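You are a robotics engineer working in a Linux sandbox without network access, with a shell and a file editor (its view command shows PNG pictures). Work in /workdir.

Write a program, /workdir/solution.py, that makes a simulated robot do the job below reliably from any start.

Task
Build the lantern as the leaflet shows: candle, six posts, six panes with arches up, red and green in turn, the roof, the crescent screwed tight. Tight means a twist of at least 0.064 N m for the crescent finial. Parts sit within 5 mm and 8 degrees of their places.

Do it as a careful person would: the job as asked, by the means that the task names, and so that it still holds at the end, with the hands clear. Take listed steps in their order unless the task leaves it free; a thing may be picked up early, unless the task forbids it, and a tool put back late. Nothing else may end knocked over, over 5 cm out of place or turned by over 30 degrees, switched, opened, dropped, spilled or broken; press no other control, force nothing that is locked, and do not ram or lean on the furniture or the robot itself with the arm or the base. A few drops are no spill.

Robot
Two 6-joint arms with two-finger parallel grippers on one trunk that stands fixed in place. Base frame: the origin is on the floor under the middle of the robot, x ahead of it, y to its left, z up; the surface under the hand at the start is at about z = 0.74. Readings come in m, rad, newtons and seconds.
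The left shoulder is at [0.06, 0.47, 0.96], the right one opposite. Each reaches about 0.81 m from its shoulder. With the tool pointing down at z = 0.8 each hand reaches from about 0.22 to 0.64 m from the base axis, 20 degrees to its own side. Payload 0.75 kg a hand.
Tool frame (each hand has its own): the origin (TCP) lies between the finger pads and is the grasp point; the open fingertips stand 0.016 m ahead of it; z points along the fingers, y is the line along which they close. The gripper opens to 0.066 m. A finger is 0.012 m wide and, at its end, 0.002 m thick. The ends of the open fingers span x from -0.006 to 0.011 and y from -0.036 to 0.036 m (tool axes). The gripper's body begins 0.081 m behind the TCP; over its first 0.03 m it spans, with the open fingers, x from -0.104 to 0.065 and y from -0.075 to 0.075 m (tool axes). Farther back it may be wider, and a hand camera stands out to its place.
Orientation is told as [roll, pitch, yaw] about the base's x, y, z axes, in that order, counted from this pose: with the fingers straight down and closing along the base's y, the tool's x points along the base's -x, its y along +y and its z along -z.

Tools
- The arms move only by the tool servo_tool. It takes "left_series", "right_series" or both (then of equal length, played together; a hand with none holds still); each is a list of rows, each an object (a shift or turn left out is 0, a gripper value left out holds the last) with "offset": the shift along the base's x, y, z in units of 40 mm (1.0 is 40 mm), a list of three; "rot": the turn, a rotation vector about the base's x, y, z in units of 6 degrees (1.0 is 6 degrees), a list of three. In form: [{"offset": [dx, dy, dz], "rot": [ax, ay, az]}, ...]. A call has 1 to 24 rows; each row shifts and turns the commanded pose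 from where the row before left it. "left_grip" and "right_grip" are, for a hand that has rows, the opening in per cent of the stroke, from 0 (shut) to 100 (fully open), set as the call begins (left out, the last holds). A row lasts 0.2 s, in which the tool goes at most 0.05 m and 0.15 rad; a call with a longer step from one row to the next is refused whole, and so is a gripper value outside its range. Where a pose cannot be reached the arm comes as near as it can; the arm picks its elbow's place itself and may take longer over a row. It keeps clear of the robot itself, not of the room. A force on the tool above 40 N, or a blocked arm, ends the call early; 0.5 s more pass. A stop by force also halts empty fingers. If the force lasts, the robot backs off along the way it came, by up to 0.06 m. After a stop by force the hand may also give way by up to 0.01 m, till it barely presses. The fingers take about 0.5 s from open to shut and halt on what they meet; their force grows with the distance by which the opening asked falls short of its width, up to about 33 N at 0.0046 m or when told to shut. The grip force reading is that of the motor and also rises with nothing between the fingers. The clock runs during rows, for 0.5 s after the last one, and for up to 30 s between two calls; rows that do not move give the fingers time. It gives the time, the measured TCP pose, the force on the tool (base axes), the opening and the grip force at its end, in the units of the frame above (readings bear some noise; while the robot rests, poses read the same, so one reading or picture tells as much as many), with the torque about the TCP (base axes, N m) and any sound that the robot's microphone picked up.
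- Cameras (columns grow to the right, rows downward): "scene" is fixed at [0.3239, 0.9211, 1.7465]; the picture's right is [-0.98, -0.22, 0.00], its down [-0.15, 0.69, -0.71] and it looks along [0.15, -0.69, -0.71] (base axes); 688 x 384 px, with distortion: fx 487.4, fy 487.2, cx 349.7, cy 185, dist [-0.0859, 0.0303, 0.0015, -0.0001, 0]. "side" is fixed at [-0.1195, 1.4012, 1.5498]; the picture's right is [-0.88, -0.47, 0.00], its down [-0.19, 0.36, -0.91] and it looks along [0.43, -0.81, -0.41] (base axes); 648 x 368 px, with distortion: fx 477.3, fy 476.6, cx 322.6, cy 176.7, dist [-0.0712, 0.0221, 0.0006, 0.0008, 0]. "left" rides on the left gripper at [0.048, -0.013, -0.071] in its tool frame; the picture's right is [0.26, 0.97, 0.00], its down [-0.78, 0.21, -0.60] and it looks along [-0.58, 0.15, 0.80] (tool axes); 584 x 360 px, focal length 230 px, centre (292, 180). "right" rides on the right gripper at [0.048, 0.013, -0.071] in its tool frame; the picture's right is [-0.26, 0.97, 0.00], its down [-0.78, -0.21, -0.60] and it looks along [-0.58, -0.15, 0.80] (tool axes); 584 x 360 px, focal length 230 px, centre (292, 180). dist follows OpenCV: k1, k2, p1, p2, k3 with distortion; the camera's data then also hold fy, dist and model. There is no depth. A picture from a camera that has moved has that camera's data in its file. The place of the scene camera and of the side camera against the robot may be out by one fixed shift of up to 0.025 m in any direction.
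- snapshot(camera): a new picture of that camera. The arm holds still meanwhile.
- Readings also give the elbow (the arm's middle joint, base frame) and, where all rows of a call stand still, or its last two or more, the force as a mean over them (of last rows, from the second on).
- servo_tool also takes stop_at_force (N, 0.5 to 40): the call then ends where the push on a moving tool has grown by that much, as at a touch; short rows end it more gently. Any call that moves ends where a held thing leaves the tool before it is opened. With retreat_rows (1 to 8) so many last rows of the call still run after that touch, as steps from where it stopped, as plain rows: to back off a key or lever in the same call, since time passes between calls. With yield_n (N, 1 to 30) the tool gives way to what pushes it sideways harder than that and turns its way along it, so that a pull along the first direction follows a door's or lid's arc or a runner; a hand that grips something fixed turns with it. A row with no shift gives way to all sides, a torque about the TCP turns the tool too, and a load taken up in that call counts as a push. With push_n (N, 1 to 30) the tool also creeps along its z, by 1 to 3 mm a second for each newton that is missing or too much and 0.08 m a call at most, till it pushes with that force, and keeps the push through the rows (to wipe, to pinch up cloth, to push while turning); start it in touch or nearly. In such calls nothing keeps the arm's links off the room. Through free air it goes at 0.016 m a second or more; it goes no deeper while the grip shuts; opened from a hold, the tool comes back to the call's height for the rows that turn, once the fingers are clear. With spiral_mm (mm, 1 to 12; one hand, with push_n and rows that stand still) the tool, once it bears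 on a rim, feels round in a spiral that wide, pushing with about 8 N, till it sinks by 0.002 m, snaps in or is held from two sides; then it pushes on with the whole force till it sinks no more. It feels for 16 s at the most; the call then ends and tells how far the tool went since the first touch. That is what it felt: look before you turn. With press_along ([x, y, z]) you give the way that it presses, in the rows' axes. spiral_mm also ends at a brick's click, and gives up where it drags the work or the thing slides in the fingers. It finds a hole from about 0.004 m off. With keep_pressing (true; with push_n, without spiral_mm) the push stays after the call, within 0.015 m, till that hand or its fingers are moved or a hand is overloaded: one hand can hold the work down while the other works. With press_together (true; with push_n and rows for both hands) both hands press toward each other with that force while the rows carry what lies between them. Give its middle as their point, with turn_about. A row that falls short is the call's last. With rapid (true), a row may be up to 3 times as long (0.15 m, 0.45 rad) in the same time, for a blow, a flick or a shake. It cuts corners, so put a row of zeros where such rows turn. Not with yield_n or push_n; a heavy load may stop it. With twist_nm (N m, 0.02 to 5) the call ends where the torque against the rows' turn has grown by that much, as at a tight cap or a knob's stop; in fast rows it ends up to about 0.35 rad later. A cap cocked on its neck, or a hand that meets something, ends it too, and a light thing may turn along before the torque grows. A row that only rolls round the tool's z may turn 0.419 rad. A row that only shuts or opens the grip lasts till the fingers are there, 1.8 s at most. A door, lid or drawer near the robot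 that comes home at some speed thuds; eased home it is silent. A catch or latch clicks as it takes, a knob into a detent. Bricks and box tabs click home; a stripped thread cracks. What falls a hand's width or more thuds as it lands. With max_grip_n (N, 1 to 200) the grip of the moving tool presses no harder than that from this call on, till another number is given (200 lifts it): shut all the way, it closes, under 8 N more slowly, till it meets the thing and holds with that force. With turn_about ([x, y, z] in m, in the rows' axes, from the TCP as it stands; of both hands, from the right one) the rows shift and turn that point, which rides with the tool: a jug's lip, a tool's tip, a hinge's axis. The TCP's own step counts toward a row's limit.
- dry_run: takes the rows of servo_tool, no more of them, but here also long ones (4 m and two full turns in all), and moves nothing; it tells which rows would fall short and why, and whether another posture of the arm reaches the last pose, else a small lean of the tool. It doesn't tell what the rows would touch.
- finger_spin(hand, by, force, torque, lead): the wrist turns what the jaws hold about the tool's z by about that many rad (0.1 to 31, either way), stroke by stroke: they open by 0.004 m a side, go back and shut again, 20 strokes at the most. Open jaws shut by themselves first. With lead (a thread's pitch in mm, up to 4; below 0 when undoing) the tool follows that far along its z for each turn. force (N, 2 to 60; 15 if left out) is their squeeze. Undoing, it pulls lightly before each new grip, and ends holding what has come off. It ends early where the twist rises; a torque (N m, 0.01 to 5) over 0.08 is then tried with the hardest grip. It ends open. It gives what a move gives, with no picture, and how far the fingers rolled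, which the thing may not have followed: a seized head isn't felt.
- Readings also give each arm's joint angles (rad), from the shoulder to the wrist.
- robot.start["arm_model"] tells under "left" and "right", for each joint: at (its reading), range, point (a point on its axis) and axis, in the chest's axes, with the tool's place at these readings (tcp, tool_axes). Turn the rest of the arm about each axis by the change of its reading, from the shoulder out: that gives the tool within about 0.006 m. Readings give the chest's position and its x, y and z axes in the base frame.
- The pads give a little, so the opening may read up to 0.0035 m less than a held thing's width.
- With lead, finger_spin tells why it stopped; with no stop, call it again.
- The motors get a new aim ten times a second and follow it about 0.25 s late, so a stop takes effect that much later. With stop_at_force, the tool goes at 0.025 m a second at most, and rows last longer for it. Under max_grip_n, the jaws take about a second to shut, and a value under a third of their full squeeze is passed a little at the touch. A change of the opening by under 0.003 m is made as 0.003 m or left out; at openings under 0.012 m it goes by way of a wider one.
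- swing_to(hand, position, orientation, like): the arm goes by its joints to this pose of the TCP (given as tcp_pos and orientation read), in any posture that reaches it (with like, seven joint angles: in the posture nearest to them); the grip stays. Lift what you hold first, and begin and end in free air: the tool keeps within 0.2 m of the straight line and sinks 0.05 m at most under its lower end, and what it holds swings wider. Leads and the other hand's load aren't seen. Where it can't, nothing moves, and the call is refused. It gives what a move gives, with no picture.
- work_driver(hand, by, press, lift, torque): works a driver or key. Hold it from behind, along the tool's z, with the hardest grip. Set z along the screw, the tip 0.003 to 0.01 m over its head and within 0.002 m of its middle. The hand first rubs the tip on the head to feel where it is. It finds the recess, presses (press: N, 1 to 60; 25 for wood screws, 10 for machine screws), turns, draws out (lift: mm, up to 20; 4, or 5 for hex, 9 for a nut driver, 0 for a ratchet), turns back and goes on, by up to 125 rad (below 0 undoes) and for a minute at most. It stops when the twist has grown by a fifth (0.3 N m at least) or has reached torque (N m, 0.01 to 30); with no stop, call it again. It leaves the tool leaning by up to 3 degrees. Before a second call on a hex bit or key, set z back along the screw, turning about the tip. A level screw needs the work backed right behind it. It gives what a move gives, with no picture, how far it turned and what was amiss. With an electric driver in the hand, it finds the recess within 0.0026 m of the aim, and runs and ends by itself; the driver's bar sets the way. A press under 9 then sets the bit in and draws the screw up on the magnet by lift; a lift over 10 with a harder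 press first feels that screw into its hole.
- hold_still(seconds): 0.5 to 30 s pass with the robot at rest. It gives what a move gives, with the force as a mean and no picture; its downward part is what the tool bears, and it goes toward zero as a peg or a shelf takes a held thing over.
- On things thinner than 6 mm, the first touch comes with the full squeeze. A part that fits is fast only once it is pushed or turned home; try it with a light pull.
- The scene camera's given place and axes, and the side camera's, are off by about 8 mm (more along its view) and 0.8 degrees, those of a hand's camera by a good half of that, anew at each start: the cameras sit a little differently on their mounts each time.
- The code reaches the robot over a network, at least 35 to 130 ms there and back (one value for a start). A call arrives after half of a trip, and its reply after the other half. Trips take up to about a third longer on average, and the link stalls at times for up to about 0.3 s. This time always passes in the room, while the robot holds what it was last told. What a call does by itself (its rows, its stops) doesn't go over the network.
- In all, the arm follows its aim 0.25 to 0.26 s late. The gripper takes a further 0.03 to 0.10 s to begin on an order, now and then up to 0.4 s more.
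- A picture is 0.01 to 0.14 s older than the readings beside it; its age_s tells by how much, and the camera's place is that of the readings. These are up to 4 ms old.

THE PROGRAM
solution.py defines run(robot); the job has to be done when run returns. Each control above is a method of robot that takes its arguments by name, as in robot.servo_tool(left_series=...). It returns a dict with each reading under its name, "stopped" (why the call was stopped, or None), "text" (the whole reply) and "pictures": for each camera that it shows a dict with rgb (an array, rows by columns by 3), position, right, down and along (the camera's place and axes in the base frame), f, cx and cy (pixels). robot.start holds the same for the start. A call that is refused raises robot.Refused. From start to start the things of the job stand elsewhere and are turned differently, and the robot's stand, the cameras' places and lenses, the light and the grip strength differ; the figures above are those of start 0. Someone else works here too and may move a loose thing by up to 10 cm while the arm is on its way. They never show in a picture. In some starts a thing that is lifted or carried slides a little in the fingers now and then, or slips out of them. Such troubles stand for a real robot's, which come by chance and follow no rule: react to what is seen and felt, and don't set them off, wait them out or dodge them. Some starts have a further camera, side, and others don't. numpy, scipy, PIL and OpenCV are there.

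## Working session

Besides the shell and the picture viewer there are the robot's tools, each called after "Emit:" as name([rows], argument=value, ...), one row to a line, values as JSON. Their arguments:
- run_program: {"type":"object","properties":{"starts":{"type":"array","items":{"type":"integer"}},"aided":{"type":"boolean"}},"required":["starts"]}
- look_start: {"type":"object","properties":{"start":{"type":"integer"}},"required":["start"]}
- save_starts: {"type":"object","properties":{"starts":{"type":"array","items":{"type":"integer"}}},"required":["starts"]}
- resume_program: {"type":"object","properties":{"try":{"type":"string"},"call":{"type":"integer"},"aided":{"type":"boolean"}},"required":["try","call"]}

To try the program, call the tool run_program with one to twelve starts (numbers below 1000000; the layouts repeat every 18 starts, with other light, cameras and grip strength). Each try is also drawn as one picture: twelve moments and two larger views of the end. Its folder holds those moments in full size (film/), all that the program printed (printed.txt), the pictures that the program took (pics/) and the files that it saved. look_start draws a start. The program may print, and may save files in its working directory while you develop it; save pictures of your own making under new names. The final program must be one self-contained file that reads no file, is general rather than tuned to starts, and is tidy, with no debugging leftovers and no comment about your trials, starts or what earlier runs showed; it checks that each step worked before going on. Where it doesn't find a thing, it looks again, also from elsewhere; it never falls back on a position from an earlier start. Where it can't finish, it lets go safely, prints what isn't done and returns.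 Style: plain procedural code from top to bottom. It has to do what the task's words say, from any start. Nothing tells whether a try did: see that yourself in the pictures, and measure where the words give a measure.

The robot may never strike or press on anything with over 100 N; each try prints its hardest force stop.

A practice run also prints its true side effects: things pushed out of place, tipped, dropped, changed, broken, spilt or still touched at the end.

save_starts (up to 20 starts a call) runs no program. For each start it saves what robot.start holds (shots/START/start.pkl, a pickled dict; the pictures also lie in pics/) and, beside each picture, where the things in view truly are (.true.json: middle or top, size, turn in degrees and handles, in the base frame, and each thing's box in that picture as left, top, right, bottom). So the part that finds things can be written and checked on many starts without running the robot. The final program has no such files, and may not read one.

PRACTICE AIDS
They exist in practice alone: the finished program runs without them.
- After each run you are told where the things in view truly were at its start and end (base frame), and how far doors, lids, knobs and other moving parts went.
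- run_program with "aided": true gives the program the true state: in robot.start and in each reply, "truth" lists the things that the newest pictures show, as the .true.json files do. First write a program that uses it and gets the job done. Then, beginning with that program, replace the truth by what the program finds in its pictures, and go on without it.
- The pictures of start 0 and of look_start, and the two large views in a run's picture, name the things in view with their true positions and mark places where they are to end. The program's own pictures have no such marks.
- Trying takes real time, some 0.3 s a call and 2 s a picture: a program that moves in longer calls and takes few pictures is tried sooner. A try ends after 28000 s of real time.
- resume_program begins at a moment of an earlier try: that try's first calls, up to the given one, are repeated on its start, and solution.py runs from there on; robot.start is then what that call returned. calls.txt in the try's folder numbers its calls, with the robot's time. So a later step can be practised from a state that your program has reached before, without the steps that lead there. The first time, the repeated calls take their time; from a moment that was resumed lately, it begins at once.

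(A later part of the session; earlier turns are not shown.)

```bash
cd /workdir; cat src/85_screw.py src/90_run.py dev/full.py
```

```text
# ---------------------------------------------------------------- screwing the crescent on

PITCH = 0.001
NUT_SEAT = KNOB_TOP + 0.002  # where the pictures show the foot of a nut that is right down
THREAD_TOP = 0.007  # a nut lower than this has the stud in its hole
NEARLY_DOWN = 0.0018
MOON_OPENING = 0.046  # open fingers pass round the moon
STROKE_END = 2.7  # the wrist's angle at the end of a stroke
TIGHT = 0.22  # N m at the wrist's motor: the twist asked for, the joint's friction and the reading's noise, with room to spare


def on_stud(height):
    """The crescent's pose on the roof, turned as it is now, with its nut so high above its seat."""
    return shift(z=NUT_SEAT + height) @ spin(Z, heading(relate("crescent", "roof")[0][:3, 0]))


def nut_height():
    return relate("crescent", "roof")[0][2, 3] - NUT_SEAT


def screwing_hand():
    """The hand that can come straight down on the lantern's top."""
    tool = where("roof") @ shift(z=STUD_TOP + 0.015) @ SCREW_GRIP.tool
    hand = max(HANDS, key=lambda hand: joints_for(hand, tool)[2])
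    if joints_for(hand, tool)[2] < LOWEST_JOINTS[2]:
        raise Trouble("the lantern's top is out of reach")
    return hand


def get_moon(hand):
    """Gets the crescent's moon between a hand's fingers, with the nut's axis along them."""
    endings = {hand: [(0.0, SCREW_GRIP, None)], OTHER[hand]: []}
    if FRAMES["crescent"].parent not in HANDS:
        find("crescent")
        pick_up("crescent", endings)
    for _ in range(4):
        local = FRAMES["crescent"].local
        if FRAMES["crescent"].parent != hand:
            hand_over("crescent", endings[hand])
        elif ARMS[hand].opening < 0.005 and local[2, 2] < -np.cos(0.07) and length(local[:2, 3]) < 0.005:
            return
        else:
            hand_over("crescent", [(grip.cost, grip) for grip in GRIPS["crescent"][1:]])
    raise Trouble("the crescent does not come straight into the fingers")


def roll(hand, angle):
    """Turns the wrist about the fingers; the other joints keep their commands."""
    arm, count = ARMS[hand], 1 + int(abs(angle) / 0.145)
    step = np.eye(6)[5] * angle / count
    arm.sent = arm.sent + count * step
    servo(hand, [row for _ in range(count) for row in rows_to(hand, arm.aim + step)] + [{}])


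def twist(hand):
    """The torque with which the wrist turns clockwise."""
    return np.dot(LINK.reply[hand + "_moment"], -where(hand)[:3, 2])


def leave_moon(hand, height):
    """Opens the fingers on a crescent that sits on the stud."""
    place = on_stud(height)
    set_grip(hand, MOON_OPENING)
    relax(hand)
    put("crescent", "roof", place, spread((0.0003, 0.0003, 0.0007), (0.01, 0.01, 0.08)))
    loosen("roof", spread((0.001, 0.001, 0.0003), (0.003, 0.003, 0.04)))


def start_thread():
    """Sets the crescent on the stud and gives it its first half turn."""
    hand = screwing_hand()
    get_moon(hand)
    over = on_stud(0.028)
    over = over @ spin(Z, joints_for(hand, tool_for("crescent", "roof", over))[5] - STROKE_END + np.pi)
    ARMS[hand].palm = "turning palm"
    bring_over("crescent", "roof", over)
    for _ in range(5):
        move_straight(hand, tool_for("crescent", "roof", on_stud(0.02)))
        hover("crescent", "roof", on_stud(0.014), 0.0005)
        note("hover", mm(off_seat("crescent", "roof", on_stud(0))))
        for height in (0.007, 0.0):
            push_to(hand, tool_for("crescent", "roof", on_stud(height)))
        slacken("crescent", 0.001)
        watch(hand, "crescent", "roof")
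        note("down", mm(off_seat("crescent", "roof", on_stud(0))))
        if nut_height() < THREAD_TOP and length(off_seat("crescent", "roof", on_stud(0))[:2]) < 0.0025:
            break
        relax(hand)
        move_straight(hand, shift(z=0.014) @ where(hand), 0.04)
    else:
        raise Trouble("the crescent does not go onto the stud")
    height = nut_height()
    roll(hand, np.pi)
    leave_moon(hand, height - PITCH / 2)


def take_moon(hand):
    """Turns an open hand back and closes it on the moon of the crescent on the stud."""
    arm = ARMS[hand]
    grip = min((same @ SCREW_GRIP.tool for same in SAME_LOOK["crescent"]),
               key=lambda grip: wrap(joints_for(hand, where("crescent") @ grip)[5] + STROKE_END - np.pi))
    goal = joints_for(hand, where("crescent") @ grip)
    if length((where("crescent") @ grip - where(hand))[:3, 3]) > 0.008:
        travel(hand, goal, MOON_OPENING)
    else:
        roll(hand, goal[5] - arm.joints[5])
    watch(hand, "crescent", "roof")
    move_straight(hand, where("crescent") @ grip)
    line_up(hand, where("crescent") @ grip, np.zeros(3), 0.0007, 2)
    note("moon", mm(nut_height()), mm(to_step(inverse(grip) @ relate(hand, "crescent")[0])), "roof", roof_turn())
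    for _ in range(3):
        set_grip(hand, 0)
        if 0.0007 < arm.opening < 0.004:
            return
        higher = 0.003 if arm.opening > 0.0007 else -0.003
        note("  regrip", mm(arm.opening))
        set_grip(hand, 0.016)
        move_straight(hand, shift(z=higher) @ where(hand))
    set_grip(hand, MOON_OPENING)
    raise Trouble(f"the {hand} hand missed the moon")


def turn_moon(hand, angle):
    """Turns the crescent clockwise."""
    before = ARMS[hand].joints[5]
    roll(hand, angle)
    turned = ARMS[hand].joints[5] - before
    FRAMES["crescent"].local = FRAMES["crescent"].local @ spin(Z, -turned) @ shift(z=-PITCH * turned / (2 * np.pi))


def roof_turn():
    """How far the roof is turned anticlockwise from its seat."""
    return wrap(heading(relate("roof", "base")[0][:3, 0]), np.pi / 3)


def tighten():
    """Screws the crescent down, half a turn at a time and slowly at the end, till the twist is there."""
    hand = screwing_hand()
    ARMS[hand].palm = "turning palm"
    for _ in range(20):
        take_moon(hand)
        relax(hand)
        push_to(hand, shift(z=-0.004) @ where(hand))
        while ARMS[hand].joints[5] < STROKE_END - 0.05 and twist(hand) < TIGHT:
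            step = 0.05 if twist(hand) > TIGHT / 2 else 0.16 if nut_height() < NEARLY_DOWN else 1.1
            turn_moon(hand, min(step, STROKE_END - ARMS[hand].joints[5]))
            note("  turn", ARMS[hand].joints[5], twist(hand), mm(ARMS[hand].opening))
        tight = twist(hand) >= TIGHT
        leave_moon(hand, max(nut_height(), -0.0005))
        if tight:
            watch(hand, "crescent", "roof")
            note("tight", mm(nut_height()), roof_turn())
            if nut_height() < NEARLY_DOWN:
                return
    raise Trouble("the crescent does not come tight")


def straighten_roof():
    """Tightening drags the roof round on its posts; a far smaller twist turns it back."""
    hand = screwing_hand()
    for _ in range(3):
        look(OTHER[hand], "base", "roof")
        if abs(roof_turn()) < 0.05:
            return
        take_moon(hand)
        relax(hand)
        back, before = roof_turn(), heading(on_stud(0)[:3, 0])
        roll(hand, back)
        note("  back", back, twist(hand))
        FRAMES["roof"].local = FRAMES["roof"].local @ spin(Z, -back)
        leave_moon(hand, nut_height())
        watch(hand, "crescent", "roof")
        note("straightened", roof_turn(), wrap(heading(on_stud(0)[:3, 0]) - before))
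        if wrap(heading(on_stud(0)[:3, 0]) - before) > 0.06:
            tighten()


# ---------------------------------------------------------------- the job


def lose(hand, name):
    """Draws a hand away from what has slipped out of it, which may still stand right below."""
    below = relate(name, "mat")[0]
    below[2, 3] = min(below[2, 3], SOCKET_TOP)
    put(name, "mat", below, np.zeros(6))
    attach(name, None)
    move_straight(hand, where(hand) @ shift(z=-REACH_IN), 0.05)


def recover():
    """After trouble: finds out what the hands still hold, lets go of what they should not, and finds what has moved."""
    for hand, arm in ARMS.items():
        name = held_by(hand)
        arm.palm = "palm"
        with suppress(Trouble):
            relax(hand)
            if name == "base":
                leave_base(hand)
            elif name:
                set_grip(hand, 0)
                if arm.opening < 0.0007:
                    note("LOST", name)
                    lose(hand, name)
                else:
                    slacken(name, 0.002)
                    find_held(name)
            elif arm.opening < 0.04:
                let_go(hand, arm.opening)
    if BELIEF.tints:
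        for name in [name for name, frame in FRAMES.items() if frame.kind and frame.parent is None] + ["base"]:
            with suppress(Trouble):
                find(name)


def attempt(step, *arguments):
    """Does a step, and tries it again after trouble."""
    for remaining in (4, 3, 2, 1, 0):
        try:
            return step(*arguments)
        except (Trouble, LINK.robot.Refused) as trouble:
            note("TROUBLE", step.__name__, trouble)
            recover()
            if not remaining:
                raise


def farthest_first(seats, hand):
    return sorted(range(6), key=lambda index: -length((where("base") @ seats(index))[:3, 3] - SHOULDER[hand]))


def build():
    attempt(survey)
    checkpoint("survey")
    attempt(install, "candle", shift(z=BASE_FLOOR))
    checkpoint("candle")
    attempt(move_base)
    checkpoint("base")
    for index in farthest_first(socket_pose, "left"):
        attempt(install, "post", socket_pose(index))
    checkpoint("posts")
    first = farthest_first(socket_pose, "right")[0]
    for step, kind in zip((-1, 0, 1, -2, -3, 2), 3 * ("red pane", "green pane")):
        attempt(install, kind, slot_pose(first + step))
    checkpoint("panes")
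    for kind, seat in attempt(loose_parts):
        attempt(install, kind, seat)
    attempt(install, "roof", ROOF_SEAT)
    checkpoint("roof")
    attempt(start_thread)
    checkpoint("started")
    attempt(tighten)
    checkpoint("tight")
    attempt(straighten_roof)
    for arm in ARMS.values():
        arm.palm = "palm"
    if attempt(loose_parts):
        raise Trouble("not all parts have stayed in their seats")
    SEATS["crescent"] = relate("crescent", "base")[0]


def put_away(name):
    """Puts a held part back into its rack, or else down on a free spot of the mat."""
    support, seat = FRAMES[name].home
    if support in ("post rack", "pane rack"):
        find(support)
        insert(name, support, inverse(where(support)) @ get_hold([name], [where(support) @ seat])[1])
    else:
        set_down(name, free_places(name))


def run(robot):
    connect(robot)
    add_things()
    SEATS.clear()
    try:
        build()
        print("The lantern is built.")
    except (Trouble, robot.Refused) as trouble:
        missing = [name for name, frame in FRAMES.items() if frame.kind in GRIPS and name not in ("base", *SEATS)]
        print(f"The lantern is not finished: {trouble}. Not built in: {', '.join(missing)}.")
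    for hand in HANDS:
        with suppress(Trouble, robot.Refused):
            if held_by(hand):
                attempt(put_away, held_by(hand))
    for hand in HANDS:
        with suppress(Trouble, robot.Refused):
            park(hand)
_run=run
def run(robot): _run(_Rb(robot))
run=guarded(run)
```

```bash
cd /workdir; cat src/50_motion.py src/55_paths.py src/60_views.py
```

```text
# ---------------------------------------------------------------- moving the arms

LINK = SimpleNamespace()
FULL_OPENING = 0.066
ROW_SHIFT, ROW_TURN = 0.04, np.radians(6)  # the units of a row
FINGERS_DOWN = np.diag([-1.0, 1, -1])  # the tool's axes at orientation zero
PLAY = np.array([0.002, 0.003, 0.006, 0.0025, 0.003, 0.003])  # how far a joint's command leads it, for friction
SHOULDER_PLAY, SHOULDER_SAG = 0.035, -0.056  # more of that, and the lead for the arm's weight, for each metre of reach
LEAST_STEP = np.array([0.0005, 0.001, 0.001, 0.002, 0.001, 0.002])  # a joint is not asked for less
MOST_SAG = np.array([0.008, 0.025, 0.03, 0.015, 0.018, 0.015])  # a joint that lags by more is held back by something


class Trouble(Exception):
    """A step did not go as planned."""


class NoPath(Trouble):
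    """An arm cannot get to a pose without touching something."""


def take_readings(reply):
    LINK.reply = reply
    BELIEF.moves += 1
    for hand, arm in ARMS.items():
        axes = Rotation.from_euler("xyz", reply[hand + "_orientation"]).as_matrix() @ FINGERS_DOWN
        note_joints(hand, arm_joints(hand, pose(reply[hand + "_tcp_pos"], axes)))
        arm.opening = reply[hand + "_gripper_width"]


def connect(robot):
    LINK.robot, LINK.lenses = robot, {}
    reset_belief()
    take_readings(robot.start)
    for hand, arm in ARMS.items():
        arm.sag, arm.aim = np.zeros(6), arm.joints
        LINK.lenses[hand] = new_shot(hand, robot.start["pictures"][hand])


def joints_for(hand, tool):
    """The readings at which the tool truly has this pose."""
    frame = FRAMES[hand]
    return arm_joints(hand, inverse(FRAMES[frame.parent].local) @ tool @ inverse(frame.local)) - ARMS[hand].offsets


def tool_at(hand, joints):
    frame = FRAMES[hand]
    return FRAMES[frame.parent].local @ arm_chain(hand, joints + ARMS[hand].offsets)[0] @ frame.local


def balance(hand, joints):
    """The command that bears an arm's weight in a posture, and the play that friction leaves round it."""
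    reach = np.eye(6)[1] * length((arm_chain(hand, joints)[1][4] - SHOULDER[hand])[:2])
    return joints + ARMS[hand].sag + SHOULDER_SAG * reach, PLAY + SHOULDER_PLAY * reach


def rows_to(hand, aim):
    """The rows that take an arm's command to new joint angles."""
    arm = ARMS[hand]
    before, after, arm.aim = arm_chain(hand, arm.aim)[0], arm_chain(hand, aim)[0], aim
    offset, rotation = after[:3, 3] - before[:3, 3], turn_vector(after[:3, :3] @ before[:3, :3].T)
    count = 1 + int(max(length(offset) / 0.049, length(rotation) / 0.148))
    return count * [{"offset": (offset / count / ROW_SHIFT).tolist(), "rot": (rotation / count / ROW_TURN).tolist()}]


def swing(hand, joints):
    """Goes to a posture by the joints, which also makes the arm's command exactly known."""
    arm, tool = ARMS[hand], arm_chain(hand, joints)[0]
    like = np.insert(joints * (-SIDE[hand], 1, 1, -SIDE[hand], 1, -SIDE[hand]), 2, 0)
    orientation = Rotation.from_matrix(tool[:3, :3] @ FINGERS_DOWN).as_euler("xyz")
    take_readings(LINK.robot.swing_to(hand=hand, position=tool[:3, 3].tolist(), orientation=orientation.tolist(), like=like.tolist()))
    arm.aim = joints


def servo(hand, rows, opening=None, **options):
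    """Plays rows; a stop on the way is trouble, and leaves the arm's command to be set anew."""
    arm = ARMS[hand]
    if opening is not None:
        options[hand + "_grip"] = 100 * min(opening / FULL_OPENING, 1)
    for first in range(0, len(rows), 24):
        take_readings(LINK.robot.servo_tool(**{hand + "_series": rows[first:first + 24]}, **options))
        if reason := LINK.reply["stopped"]:
            arm.aim = arm.sent = arm.joints
            with suppress(LINK.robot.Refused):
                swing(hand, balance(hand, arm.joints)[0])
            raise Trouble(reason)


def follow(hand, path, learning=0.4, **options):
    """Goes through joint readings, one to a row, with each joint's command leading it by its friction.

    A share of how far the joints end behind the path is added to the commands of later moves.
    """
    arm = ARMS[hand]
    reached, way, rows = arm.joints, np.zeros(6), []
    for joints in path:
        moves = np.abs(joints - reached) > LEAST_STEP
        way, reached = np.where(moves, np.sign(joints - reached), way), np.where(moves, joints, reached)
        middle, play = balance(hand, reached)
        rows += rows_to(hand, middle + np.where(way == 0, np.clip(arm.aim - middle, -play, play), way * play))
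    arm.sent = reached
    servo(hand, rows + [{}], **options)
    if np.abs(reached - arm.joints).max() > 0.12:
        raise Trouble(f"the {hand} arm did not get where it was sent")
    if learning:
        arm.sag = np.clip(arm.sag + learning * np.abs(way) * (reached - arm.joints), -MOST_SAG, MOST_SAG)


def straight_path(hand, start, goal, speed):
    """Joint readings, a row apart, on the straight line between two tool poses."""
    step = to_step(inverse(start) @ goal)
    count = 1 + int(max(length(step[:3]) / (0.2 * speed), length(step[3:]) / min(0.13, 1.5 * speed)))
    return [joints_for(hand, start @ from_step(step * part)) for part in np.arange(1, count + 1) / count]


def joint_path(hand, start, goal, speed, row_turn=0.135):
    """Joint readings, a row apart, with all joints turning evenly."""
    parts = np.linspace(0, 1, 9)
    tools = [arm_chain(hand, start + part * (goal - start))[0] for part in parts]
    steps = np.array([to_step(inverse(before) @ after) for before, after in zip(tools, tools[1:])])
    rows = np.r_[0, np.cumsum(np.maximum(length(steps[:, :3]) / (0.2 * speed), length(steps[:, 3:]) / row_turn))]
    count = 1 + int(rows[-1])
    return [start + part * (goal - start) for part in np.interp(np.arange(1, count + 1) / count * rows[-1], rows, parts)]


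def move_straight(hand, goal, speed=0.06, **options):
    path = straight_path(hand, where(hand), goal, speed)
    if path[-1][2] < 0.4 or np.abs(np.diff([ARMS[hand].joints] + path, axis=0)).max() > 0.6:
        raise Trouble(f"the {hand} arm cannot go straight there")
    follow(hand, path, **options)


def settle(hand, goal, tip, tolerance, speed=0.04):
    """Goes straight to a pose in free air, and again while a point that rides with the tool misses it; returns the miss."""
    for _ in range(3):
        move_straight(hand, goal, speed, learning=0.8)
        if (miss := length(apply(goal, tip) - apply(where(hand), tip))) < tolerance:
            break
    return miss


def push_to(hand, goal, speed=0.03):
    """Takes the command straight on to a pose, from where it was last sent, whatever the tool may touch."""
    follow(hand, straight_path(hand, tool_at(hand, ARMS[hand].sent), goal, speed), learning=0)


def relax(hand):
    """Takes the command to where it holds the arm as it stands, pressing on nothing."""
    arm = ARMS[hand]
    arm.sent = arm.joints
    servo(hand, rows_to(hand, balance(hand, arm.joints)[0]) + [{}])


def sideways(hand, tip, step):
    """The turns of waist and wrist that move a point which rides with the tool by a level step."""
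    arm = ARMS[hand]
    _, points, axes = arm_chain(hand, arm.joints + arm.offsets)
    effects = np.cross(axes, apply(where(hand), tip) - points)[[0, 4], :2]
    waist, wrist = np.linalg.lstsq(effects.T, step[:2], rcond=0.1)[0]
    return np.array([waist, 0, 0, 0, wrist, 0])


def line_up(hand, goal, tip, tolerance, tries=4):
    """Nudges waist and wrist till a point that rides with the tool is plumb with its place at the goal."""
    for _ in range(tries):
        miss = (apply(goal, tip) - apply(where(hand), tip))[:2]
        if length(miss) < tolerance:
            break
        follow(hand, [ARMS[hand].joints + sideways(hand, tip, miss)])


def set_grip(hand, opening, **options):
    servo(hand, [{}], opening, **options)


def take_shot(hand):
    loosen(hand, PICTURE_NOISE)
    return new_shot(hand, LINK.robot.snapshot(camera=hand)["pictures"][hand])


def look(hand, *names):
    """Takes a picture and corrects the belief of these things; returns those that it showed."""
    shot = take_shot(hand)
    return [name for name in names if see(shot, name)]


# ---------------------------------------------------------------- room to move

LOWEST_JOINTS = np.array([-2.9, -1.7, 0.5, -2.4, 0.3, -2.9])
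HIGHEST_JOINTS = np.array([2.9, 1.15, 2.7, 2.4, 2.1, 2.9])
LONGEST_REACH = 0.592  # from the shoulder to the wrist
ROOMY = 0.03  # a gap larger than this counts as this
PARKED = {hand: np.array([-0.25 * SIDE[hand], -0.45, 1.75, 0, 1.5, 0]) for hand in HANDS}


def strain(joints):
    """How awkward a posture is: a stretched elbow and a straight wrist make the arm's moves scatter."""
    if (joints < LOWEST_JOINTS).any() or (joints > HIGHEST_JOINTS).any():
        return np.inf
    return (8 * max(0, 1.2 - joints[2]) ** 2 + 4 * max(0, 0.7 - joints[4]) ** 2
            + 0.15 * joints[3] ** 2 + 0.02 * joints[5] ** 2)


def depth_gap(shape, frame, points):
    """About how near some points come to a shape's solids; below zero inside them."""
    local = apply(inverse(frame), points)
    local = local[length(local - shape.centre) < shape.radius + ROOMY]
    if not len(local):
        return ROOMY
    planes = shape.planes.transpose(1, 0, 2)
    return float((planes[..., :3] @ local.T.astype(np.float32) + planes[..., 3:]).max(0).min())


def pack(parts, floor=-np.inf):
    """A room: shapes with their poses, above a floor."""
    return SimpleNamespace(parts=parts, cloud=np.vstack([apply(frame, shape.cloud) for shape, frame in parts]),
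                           centres=np.array([apply(frame, shape.centre) for shape, frame in parts]),
                           radii=np.array([shape.radius for shape, _ in parts]), floor=floor)


def surroundings(hand, ignore=()):
    """All that a hand and its load could run into: the things where they were last seen, the mat and the other arm."""
    other = OTHER[hand]
    parts = [(shape_of(name), where(name)) for name, frame in FRAMES.items() if frame.kind and name not in ignore and not rides_on(name, hand)]
    if other not in ignore:
        parts += arm_parts(other, ARMS[other].joints, ARMS[other].opening)
    if BELIEF.mat_outline is not None:
        right, left = sorted(sorted(BELIEF.mat_outline, key=lambda corner: corner[0])[2:], key=lambda corner: corner[1])
        parts.append((SHAPES["leaflet"], where("mat") @ shift(*(left + right) / 2) @ spin(Z, heading(left - right) - np.pi / 2)))
    return pack(parts + [(SHAPES["stand"], np.eye(4))], where("mat")[2, 3])


def load_of(bearer):
    """What a hand holds or what stands in a thing: shapes with their poses in its frame."""
    return [(shape_of(name), relate(name, bearer)[0]) for name, frame in FRAMES.items() if frame.kind and rides_on(name, bearer)]


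def gap(parts, room):
    """The least gap between some shapes and the room round them."""
    least = ROOMY
    for shape, frame in parts:
        vertices = apply(frame, shape.vertices)
        least = min(least, vertices[:, 2].min() - room.floor)
        near = np.flatnonzero(length(room.centres - apply(frame, shape.centre)) < room.radii + shape.radius + ROOMY)
        if len(near):
            least = min(least, depth_gap(shape, frame, room.cloud), *(depth_gap(*room.parts[index], vertices) for index in near))
    return least


def hand_parts(tool, opening):
    return [(fingers_shape(round(opening, 4)), tool), (SHAPES["palm"], tool)]


def arm_gap(hand, joints, opening, room, load=()):
    parts = arm_parts(hand, joints, opening)
    return gap(parts[:3] + [(shape, parts[0][1] @ local) for shape, local in load], room)


def ways_out(hand, joints):
    """Postures by which an arm may get away from one: above it, behind it, toward the shoulder and to the sides."""
    tool = tool_at(hand, joints)
    inward = unit((SHOULDER[hand] - tool[:3, 3]) * (1, 1, 0))
    steps = [Z * height for height in (0.03, 0.06, 0.1, 0.14, 0.19, 0.25)] + [-tool[:3, 2] * back for back in (0.05, 0.1, 0.16)]
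    steps += [way * far + Z * height for way in (inward, np.cross(Z, inward), np.cross(inward, Z))
              for far, height in ((0.06, 0.01), (0.12, 0.06), (0.15, 0.2))]
    for step in steps:
        wrist = tool[:3, 3] + step - WRIST_TO_TCP * tool[:3, 2] - SHOULDER[hand]
        excess = max(0, length(wrist[:2]) - np.sqrt(max(0.04, LONGEST_REACH ** 2 - wrist[2] ** 2)))
        yield np.clip(joints_for(hand, pose(step - unit(wrist * (1, 1, 0)) * excess) @ tool), LOWEST_JOINTS, HIGHEST_JOINTS)


def plan_path(hand, goal, opening):
    """The shortest path by some postures that keeps a margin, or near its ends as much as they do; else None."""
    room, load, start = surroundings(hand), load_of(hand), ARMS[hand].joints
    ends = [(tool_at(hand, joints)[:3, 3], arm_gap(hand, joints, opening, room, load)) for joints in (start, goal)]

    def is_free(joints, margin):
        place = tool_at(hand, joints)[:3, 3]
        return arm_gap(hand, joints, opening, room, load) >= min(margin, *(there - 0.002 + 0.12 * length(place - end) for end, there in ends))

    @lru_cache(maxsize=None)
    def is_clear(first, second, margin):
        probes = joint_path(hand, stops[first], stops[second], 0.06, 0.06)[::-1]
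        return all(is_free(probe, margin) for skip in range(5) for probe in probes[skip::5])

    stops = np.array([start, goal, PARKED[hand], *ways_out(hand, start), *ways_out(hand, goal)])
    places = np.array([tool_at(hand, joints)[:3, 3] for joints in stops])
    for margin in (0.028, 0.018, 0.009):
        costs = 0.04 + length(places - places[:, None]) + 0.1 * np.abs(stops - stops[:, None]).max(-1)
        costs[:, [not is_free(joints, margin) for joints in stops]] = 0
        while (before := dijkstra(costs, indices=0, return_predecessors=True)[1])[1] >= 0:
            legs = [(before[1], 1)]
            while legs[0][0]:
                legs.insert(0, (before[legs[0][0]], legs[0][0]))
            blocked = next((leg for leg in legs if not is_clear(*leg, margin)), None)
            if blocked is None:
                speeds = [0.2 if length(places[first] - places[second]) > 0.12 else 0.12 for first, second in legs]
                return [joints for (first, second), speed in zip(legs, speeds)
                        for joints in joint_path(hand, stops[first], stops[second], speed) + [stops[second]]]
            costs[blocked] = 0
    return None


def travel(hand, joints, opening=None):
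    """Takes an arm to a posture; an idle arm that is in the way is parked first."""
    arm, other = ARMS[hand], OTHER[hand]
    if np.abs(joints - arm.joints).max() < 0.01 and opening is None:
        return
    widest = max(arm.opening, opening or 0)
    can_yield = not held_by(other) and joints is not PARKED[hand]
    if can_yield and arm_gap(hand, joints, widest, pack(arm_parts(other, ARMS[other].joints, FULL_OPENING)), load_of(hand)) < 0.025:
        park(other)
    path = plan_path(hand, joints, widest)
    if path is None and can_yield:
        park(other)
        path = plan_path(hand, joints, widest)
    if path is None:
        raise NoPath(f"no free path for the {hand} arm")
    follow(hand, path, 0.6, opening=opening)


def park(hand):
    travel(hand, PARKED[hand])


# ---------------------------------------------------------------- choosing where to look from


def tool_axes(azimuth, lean, roll=0.0):
    """Fingers leaning from straight down toward an azimuth; unrolled, the camera is on their near side."""
    return turn(Z * azimuth) @ turn(-Y * lean) @ FINGERS_DOWN @ turn(Z * roll)


def viewpoint(hand, point, distance, axes, pixel=(0, -70)):
    """The tool's pose, of these axes, that puts a point at a pixel counted from the picture's centre."""
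    mount = FRAMES[hand + " camera"].local
    ray = axes @ mount[:3, :3] @ unit(np.r_[pixel, LINK.lenses[hand].focal])
    return pose(point - distance * ray - axes @ mount[:3, 3], axes)


def view_error(hand, tool, name, around):
    """About how far off a thing would be fitted, were the open hand at this pose."""
    shape, camera = shape_of(name), inverse(tool @ FRAMES[hand + " camera"].local)
    blockers = [(part, camera @ frame, margin) for part, frame, margin in [(fingers_shape(FULL_OPENING), tool, 0.002)] + around]
    slopes = visible_edges(LINK.lenses[hand], shape, camera @ where(name), blockers).slopes
    if len(slopes) < 25:
        return 0.01
    cov = np.linalg.inv(slopes.T @ slopes * min(1, 100 / len(slopes)) + np.diag(spread(0.002, 0.03) ** -2.0))
    arms = np.concatenate([np.broadcast_to(np.eye(3), (len(shape.vertices), 3, 3)),
                           np.cross(np.eye(3), shape.vertices[:, None]).transpose(0, 2, 1)], 2)
    return np.sqrt(np.einsum("nij,jk,nik", arms, cov, arms) / len(arms))


def best_view(hand, names, avoid=()):
    """The posture from which a free hand sees these things best, unlike those to avoid; None if there is none."""
    random, room, arm = BELIEF.random, surroundings(hand), ARMS[hand]
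    point = apply(where(names[0]), shape_of(names[0]).centre)
    around = [scenery(hand, name) for name in names]
    options = []
    for index in range(400):
        axes = tool_axes(heading(point - SHOULDER[hand]) + random.normal(0, 0.7), random.uniform(-0.2, 1.0), random.normal(0, 0.9))
        tool = viewpoint(hand, point, random.uniform(0.13, 0.3), axes, random.uniform((-90, -110), (90, -20)))
        tool = tool if index else where(hand)
        joints = joints_for(hand, tool)
        if (strain(joints) > 2 or any(np.abs(joints - old).max() < 0.5 for old in avoid)
                or arm_gap(hand, joints, FULL_OPENING, room) < 0.025):
            continue
        errors = [view_error(hand, tool, name, blockers) for name, blockers in zip(names, around)]
        if errors[0] < 0.01:
            effort = 0.06 * np.abs(joints - arm.joints).max() + 0.1 * bool(index)
            options.append((np.log(errors[0] + 0.5 * sum(errors[1:])) + effort, index, joints))
        if len(options) == 40:
            break
    return min(options)[2] if options else None


def view_along(way, point):
    """The free hand and its posture that see a spot on the mat from well above, as nearly as may be along a way."""
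    random, options = BELIEF.random, []
    rooms = {hand: surroundings(hand, [OTHER[hand]]) for hand in HANDS if not held_by(hand)}
    for hand, _ in product(rooms, range(300)):
        axes = tool_axes(heading(point - SHOULDER[hand]) + random.normal(0, 0.8), random.uniform(-0.3, 0.8), random.uniform(-3, 3))
        tool = viewpoint(hand, point, random.uniform(0.27, 0.33), axes)
        joints = joints_for(hand, tool)
        options.append((strain(joints) + 6 * length(unit(point - apply(tool, FRAMES[hand + " camera"].local[:3, 3])) - way), hand, joints))
    for cost, hand, joints in sorted(options, key=lambda option: option[0]):
        if cost < 8 and arm_gap(hand, joints, FULL_OPENING, rooms[hand]) > 0.025:
            return hand, joints
    raise NoPath("no hand gets to where it would see the spot")


def inspect(hand, *names, tries=2):
    """Looks at things with a free hand, from elsewhere till the first one shows; returns those that were seen."""
    used, seen = [], set()
    while tries and names[0] not in seen and len(used) < 5:
        used.append(best_view(hand, names, used))
        if used[-1] is None:
            break
        with suppress(NoPath):
            travel(hand, used[-1], FULL_OPENING if ARMS[hand].opening < 0.06 else None)
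            seen.update(look(hand, *names[::-1]))
            tries -= 1
    return seen


def nearer_hand(name):
    """The free hand whose shoulder is nearer to a thing."""
    return min((hand for hand in HANDS if not held_by(hand)), key=lambda hand: length(where(name)[:3, 3] - SHOULDER[hand]))
```

```bash
cd /workdir; cat src/30_belief.py; grep -n "note(\|log_fit\|checkpoint(\|mm(" src/10* src/20* src/30* src/40* src/62*; cat dev/dry.py; cat dev/ls.sh; python3 -c "import pyflakes" 
```

```text
# ---------------------------------------------------------------- the belief
# Frames form a tree: mat and hands at the root, cameras on the hands, parts on the mat, in a
# hand or on the base. Each has six uncertain numbers; each arm has six joint offsets more.

FRAMES = {}
ARMS = {}
BELIEF = SimpleNamespace()
WOBBLE = np.array([0.0004] * 3 + [0.0025] * 3)  # what joint offsets leave unexplained of a hand's pose


def spread(along, around):
    return np.r_[np.broadcast_to(along, 3), np.broadcast_to(around, 3)]


def new_slot(sigmas):
    size = len(BELIEF.cov)
    BELIEF.cov = np.pad(BELIEF.cov, (0, 6))
    BELIEF.cov[size:, size:] = np.diag(np.square(sigmas))
    return slice(size, size + 6)


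def add_frame(name, parent, local, sigmas, kind=None):
    FRAMES[name] = SimpleNamespace(parent=parent, local=local, slot=new_slot(sigmas), kind=kind, home=(parent, local), sighting=(0, 0))


def reset_belief():
    FRAMES.clear()
    BELIEF.cov = np.zeros((0, 0))
    BELIEF.random = np.random.default_rng(0)
    BELIEF.mat_outline, BELIEF.moves, BELIEF.tints = None, 0, {}
    add_frame("mat", None, shift(0.45, 0, 0.752), spread((0, 0, 0.004), (0.002, 0.002, 0)))
    for hand in HANDS:
        ARMS[hand] = SimpleNamespace(offsets=np.zeros(6), slot=new_slot(np.full(6, 0.035)), joints=None, palm="palm")
        add_frame(hand + " stand", None, np.eye(4), spread(0.001, 0))
        add_frame(hand, hand + " stand", np.eye(4), WOBBLE)
        add_frame(hand + " camera", hand, camera_mount(hand), spread((0.004, 0.004, 0.008), 0.008))


def locate(name):
    """A frame's pose in the base frame, and how that pose moves with the belief's numbers."""
    if name is None:
        return np.eye(4), np.zeros((6, len(BELIEF.cov)))
    frame = FRAMES[name]
    world, slopes = locate(frame.parent)
    if name in ARMS:
        tool, points, axes = arm_chain(name, ARMS[name].joints + ARMS[name].offsets)
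        slopes[:, ARMS[name].slot] = np.c_[np.cross(points, axes), axes].T
        world = world @ tool
    world = world @ frame.local
    slopes[:, frame.slot] = adjoint(world)
    return world, slopes


def where(name):
    return locate(name)[0]


def relate(name, origin):
    """A frame's pose in another frame, and how it moves, in its own axes, with the belief's numbers."""
    (world, slopes), (origin_world, origin_slopes) = locate(name), locate(origin)
    return inverse(origin_world) @ world, adjoint(inverse(world)) @ (slopes - origin_slopes)


def doubt(name, origin):
    """The covariance of a frame's pose against another frame."""
    slopes = relate(name, origin)[1]
    return slopes @ BELIEF.cov @ slopes.T


def learn(name, origin, weight, pull):
    """Kalman update with a measured step of a frame against another: its weight matrix and weight times step."""
    slopes = relate(name, origin)[1]
    shared = BELIEF.cov @ slopes.T
    gain = shared @ np.linalg.inv(np.eye(6) + weight @ slopes @ shared)
    change = gain @ pull
    cov = BELIEF.cov - gain @ weight @ shared.T
    BELIEF.cov = (cov + cov.T) / 2 + np.diag(np.square(0.04 * change))  # a large step is not quite linear
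    for frame in FRAMES.values():
        frame.local = frame.local @ from_step(change[frame.slot])
    for arm in ARMS.values():
        arm.offsets = arm.offsets + change[arm.slot]


def assume(name, origin, local, sigmas):
    """Takes it as known, to within sigmas, that a frame has this pose in another."""
    weight = np.diag(1 / np.square(sigmas))
    learn(name, origin, weight, weight @ to_step(inverse(relate(name, origin)[0]) @ local))


def loosen(name, sigmas, pivot=np.eye(4)):
    """Allows for a thing having moved by about so much along and round the axes of a pose in its frame."""
    slot, root = FRAMES[name].slot, adjoint(pivot) * sigmas
    BELIEF.cov[slot, slot] += root @ root.T


def slack(name, size):
    """The covariance of a thing having moved by about this size, in the ways that its support allows."""
    frame, shape = FRAMES[name], shape_of(name)
    if frame.parent in HANDS:
        pivot, sigmas = inverse(frame.local), (1, 0.03, 1, 0.3, 15, 0.3)
    elif frame.parent == "mat":
        pivot = inverse(frame.local) @ pose(apply(frame.local, shape.centre))
        sigmas = (1, 1, 0.05, 0.5, 0.5, 0.6 / shape.radius)
    else:
        pivot, sigmas = np.eye(4), (0.3, 0.3, 0.5, 8, 8, 4)
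    root = adjoint(pivot) * sigmas * size
    return root @ root.T


def slacken(name, size):
    slot = FRAMES[name].slot
    BELIEF.cov[slot, slot] += slack(name, size)


def put(name, parent, local, sigmas):
    """Forgets what was known of a frame and gives it a new pose."""
    frame = FRAMES[name]
    frame.parent, frame.local = parent, local
    BELIEF.cov[frame.slot] = BELIEF.cov[:, frame.slot] = 0
    loosen(name, sigmas)


def attach(name, parent):
    """From now on the frame rides with another parent."""
    frame = FRAMES[name]
    frame.local, slopes = relate(name, parent)
    frame.parent = parent
    BELIEF.cov[frame.slot] = slopes @ BELIEF.cov
    BELIEF.cov[:, frame.slot] = BELIEF.cov @ slopes.T


def note_joints(hand, joints):
    """Takes a new reading of an arm; the farther it has moved, the less holds of its last wobble."""
    arm, frame = ARMS[hand], FRAMES[hand]
    if arm.joints is not None:
        kept = np.exp(-np.abs(joints - arm.joints) @ (2.5, 2.5, 1.5, 1, 1, 0.5))
        frame.local = from_step(kept * to_step(frame.local))
        BELIEF.cov[frame.slot] *= kept
        BELIEF.cov[:, frame.slot] *= kept
        loosen(hand, WOBBLE * np.sqrt(1 - kept ** 2))
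    arm.joints = joints


def things():
    """The names of the things whose place is known."""
    return [name for name, frame in FRAMES.items() if frame.kind and any(rides_on(name, root) for root in ("mat", *HANDS))]


def rides_on(name, ancestor):
    parent = FRAMES[name].parent
    return parent is not None and (parent == ancestor or rides_on(parent, ancestor))


def held_by(hand):
    return next((name for name in things() if FRAMES[name].parent == hand), None)


def shape_of(name):
    return fingers_shape(round(ARMS[name].opening, 4)) if name in ARMS else SHAPES[FRAMES[name].kind]


def arm_parts(hand, joints, opening):
    """An arm's shapes with their poses, fingers first, for these readings."""
    tool, points, axes = arm_chain(hand, joints + ARMS[hand].offsets)
    tool = FRAMES[hand + " stand"].local @ tool @ FRAMES[hand].local
    parts = [(fingers_shape(round(opening, 4)), tool), (SHAPES[ARMS[hand].palm], tool)]
    for start, end in ((points[2], points[4]), (points[1], points[2])):
        along = unit(end - start)
        parts.append((SHAPES["limb"], pose(start, np.c_[np.cross(axes[1], along), axes[1], along])))
    return parts


src/40_vision.py:208:    log_fit(shot, name, fit, fit is nudged)
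src/62_search.py:133:    note("detect", name, best[0])
"""dry.py layouts... : the job with a mock robot and perfect sight"""
exec(open('/workdir/dev/lib.py').read())
import json,traceback
_gl=glob;_js=json
H=open('/workdir/dev/hooks.py').read(); exec(H[H.index('KIND='):H.index('_run=None')])
np.set_printoptions(precision=2)
V=int(os.environ.get('V',0)); OUT=[]
def mm(v): return (np.asarray(v)*1e3).round(1)
def note(*a):
    if V or a[0] in ('TROUBLE',): print(f'  [{R.t:.0f}]',*a)
    if a[0]=='pick': OUT.append(f"{a[1][:2]}{a[2][0].upper()}{a[4]:.1f}")
    if a[0]=='handover': OUT.append('>')
    if a[0]=='insert': OUT.append(f"e{a[3][2]:.1f}")
    if a[0]=='building place': OUT.append(str([float(x) for x in a[2]]+[round(float(length(a[1][:2]/1e3-apply(where('crescent'),Z*.028)[:2])),2)]))
def checkpoint(t): OUT.append('|')
class Mock:
    Refused=RuntimeError
    def __init__(s,n):
        s.start=pickle.load(open(f'/workdir/shots/{n}/start.pkl','rb')); s.t=0; s.w={h:.066 for h in HANDS}; s.next=0; s.shots=0
        s.q={h:arm_joints(h,rd(h,s.start)) for h in HANDS}; s.c={h:arm_chain(h,s.q[h])[0] for h in HANDS}
    def reply(s):
        r=dict(stopped=None,time_s=s.t,text='')
        for h in HANDS:
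            T=arm_chain(h,s.q[h])[0]; r[h+'_tcp_pos']=T[:3,3]; r[h+'_orientation']=Rotation.from_matrix(T[:3,:3]@FINGERS_DOWN).as_euler('xyz'); r[h+'_gripper_width']=s.w[h]; r[h+'_ft_force']=0; r[h+'_moment']=np.array([0,0,.3*('crescent' in FRAMES and FRAMES['crescent'].parent=='roof' and nut_height()<-.0003)])
        return r
    def go(s,h): a=arm_joints(h,s.c[h]); r=np.eye(6)[1]*length((arm_chain(h,a-.05*np.eye(6)[1]*-.5)[1][4]-SHOULDER[h])[:2]); a=a-SHOULDER_SAG*r; p=PLAY+SHOULDER_PLAY*r; s.q[h]=np.clip(s.q[h],a-p,a+p)
    def servo_tool(s,**k):
        for h in HANDS:
            for row in k.get(h+'_series',[]):
                o=np.array(row.get('offset',(0,0,0)))*.04; r=np.array(row.get('rot',(0,0,0)))*ROW_TURN; assert length(o)<=.05 and length(r)<=.15
                s.c[h]=pose(s.c[h][:3,3]+o,turn(r)@s.c[h][:3,:3]); s.go(h); s.t+=.2
            if h+'_grip' in k: s.w[h]=k[h+'_grip']*.00066 or (s.next-.0013)
        s.t+=.6; return s.reply()
    def swing_to(s,hand,position,orientation,like):
        s.c[hand]=pose(position,Rotation.from_euler('xyz',orientation).as_matrix()@FINGERS_DOWN); s.go(hand); return s.reply()
    def snapshot(s,camera): s.shots+=1; s.t+=.2; return dict(pictures=s.start['pictures'])
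def see(shot,name):
    e=visible_edges(shot,shape_of(name),relate(name,shot.camera)[0],obstacles(shot,name)); ok=len(e.slopes)>=20
    if V>1: print('     see',shot.hand,name,len(e.slopes))
    if ok: accept(shot,name,SimpleNamespace(weight=e.slopes.T@e.slopes*.6,pull=np.zeros(6)))
    return ok
LAST={}
_gh=get_hold
def get_hold(*a): LAST['get_hold']=a; return _gh(*a)
_tr=travel
def travel(*a): LAST['travel']=a; return _tr(*a)
_take=take
def take(hand,name,grip,width): R.next=width; _take(hand,name,grip,width)
_tm=take_moon
def take_moon(hand): R.next=.003; _tm(hand)
_st=start_thread
def start_thread(): _st(); OUT.append('thread')
def search(name,shots=()): raise Trouble('search '+name)
def add_things(): pass
def survey():
    for hand in HANDS: swing(hand,PARKED[hand])
    from_truth(truth_list(S)); c=FRAMES['post rack'].local; a=wrap(heading(c[:3,0]),np.pi); p=FRAMES['pane rack'].local[:3,3]
    ys=[FRAMES[n].local[1,3]+d for n,d in (('post rack',.09),('roof',.09))]; y=(max(ys)+p[1]-.085)/2
    BELIEF.mat_outline=apply(shift(*c[:3,3])@spin(Z,a),rectangle(-.068,.262,-.657,.193,0))[:,:2]
    for h in HANDS:
        for v in OVERVIEWS[:3]: see(take_overview(h,v),'base')
        park(h)
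if __name__=='__main__':
  for S in map(int,sys.argv[1:]):
    R=Mock(S); OUT.clear(); t=time.time()
    try: connect(R); SEATS.clear(); build(); [park(h) for h in HANDS]
    except Trouble as e: OUT.append('FAILED '+str(e)); pickle.dump(dict(FRAMES=FRAMES,ARMS=ARMS,cov=BELIEF.cov,outline=BELIEF.mat_outline,SEATS=SEATS,LAST=LAST),open(f'/tmp/fail{S}.pkl','wb'))
    print(S,f'cpu {time.time()-t:.0f} sim {R.t:.0f} shots {R.shots}',' '.join(OUT),flush=True)
#!/bin/bash
# ls.sh run [pattern-to-drop]
grep -v "^\[.*\]   shot" /workdir/runs/$1/log.txt | sed 's/np.float64//g; s/  */ /g' | grep -v "${2:-zzzz}" | cut -c1-${W:-170}Traceback (most recent call last):
  File "<string>", line 1, in <module>
    import pyflakes
ModuleNotFoundError: No module named 'pyflakes'
```

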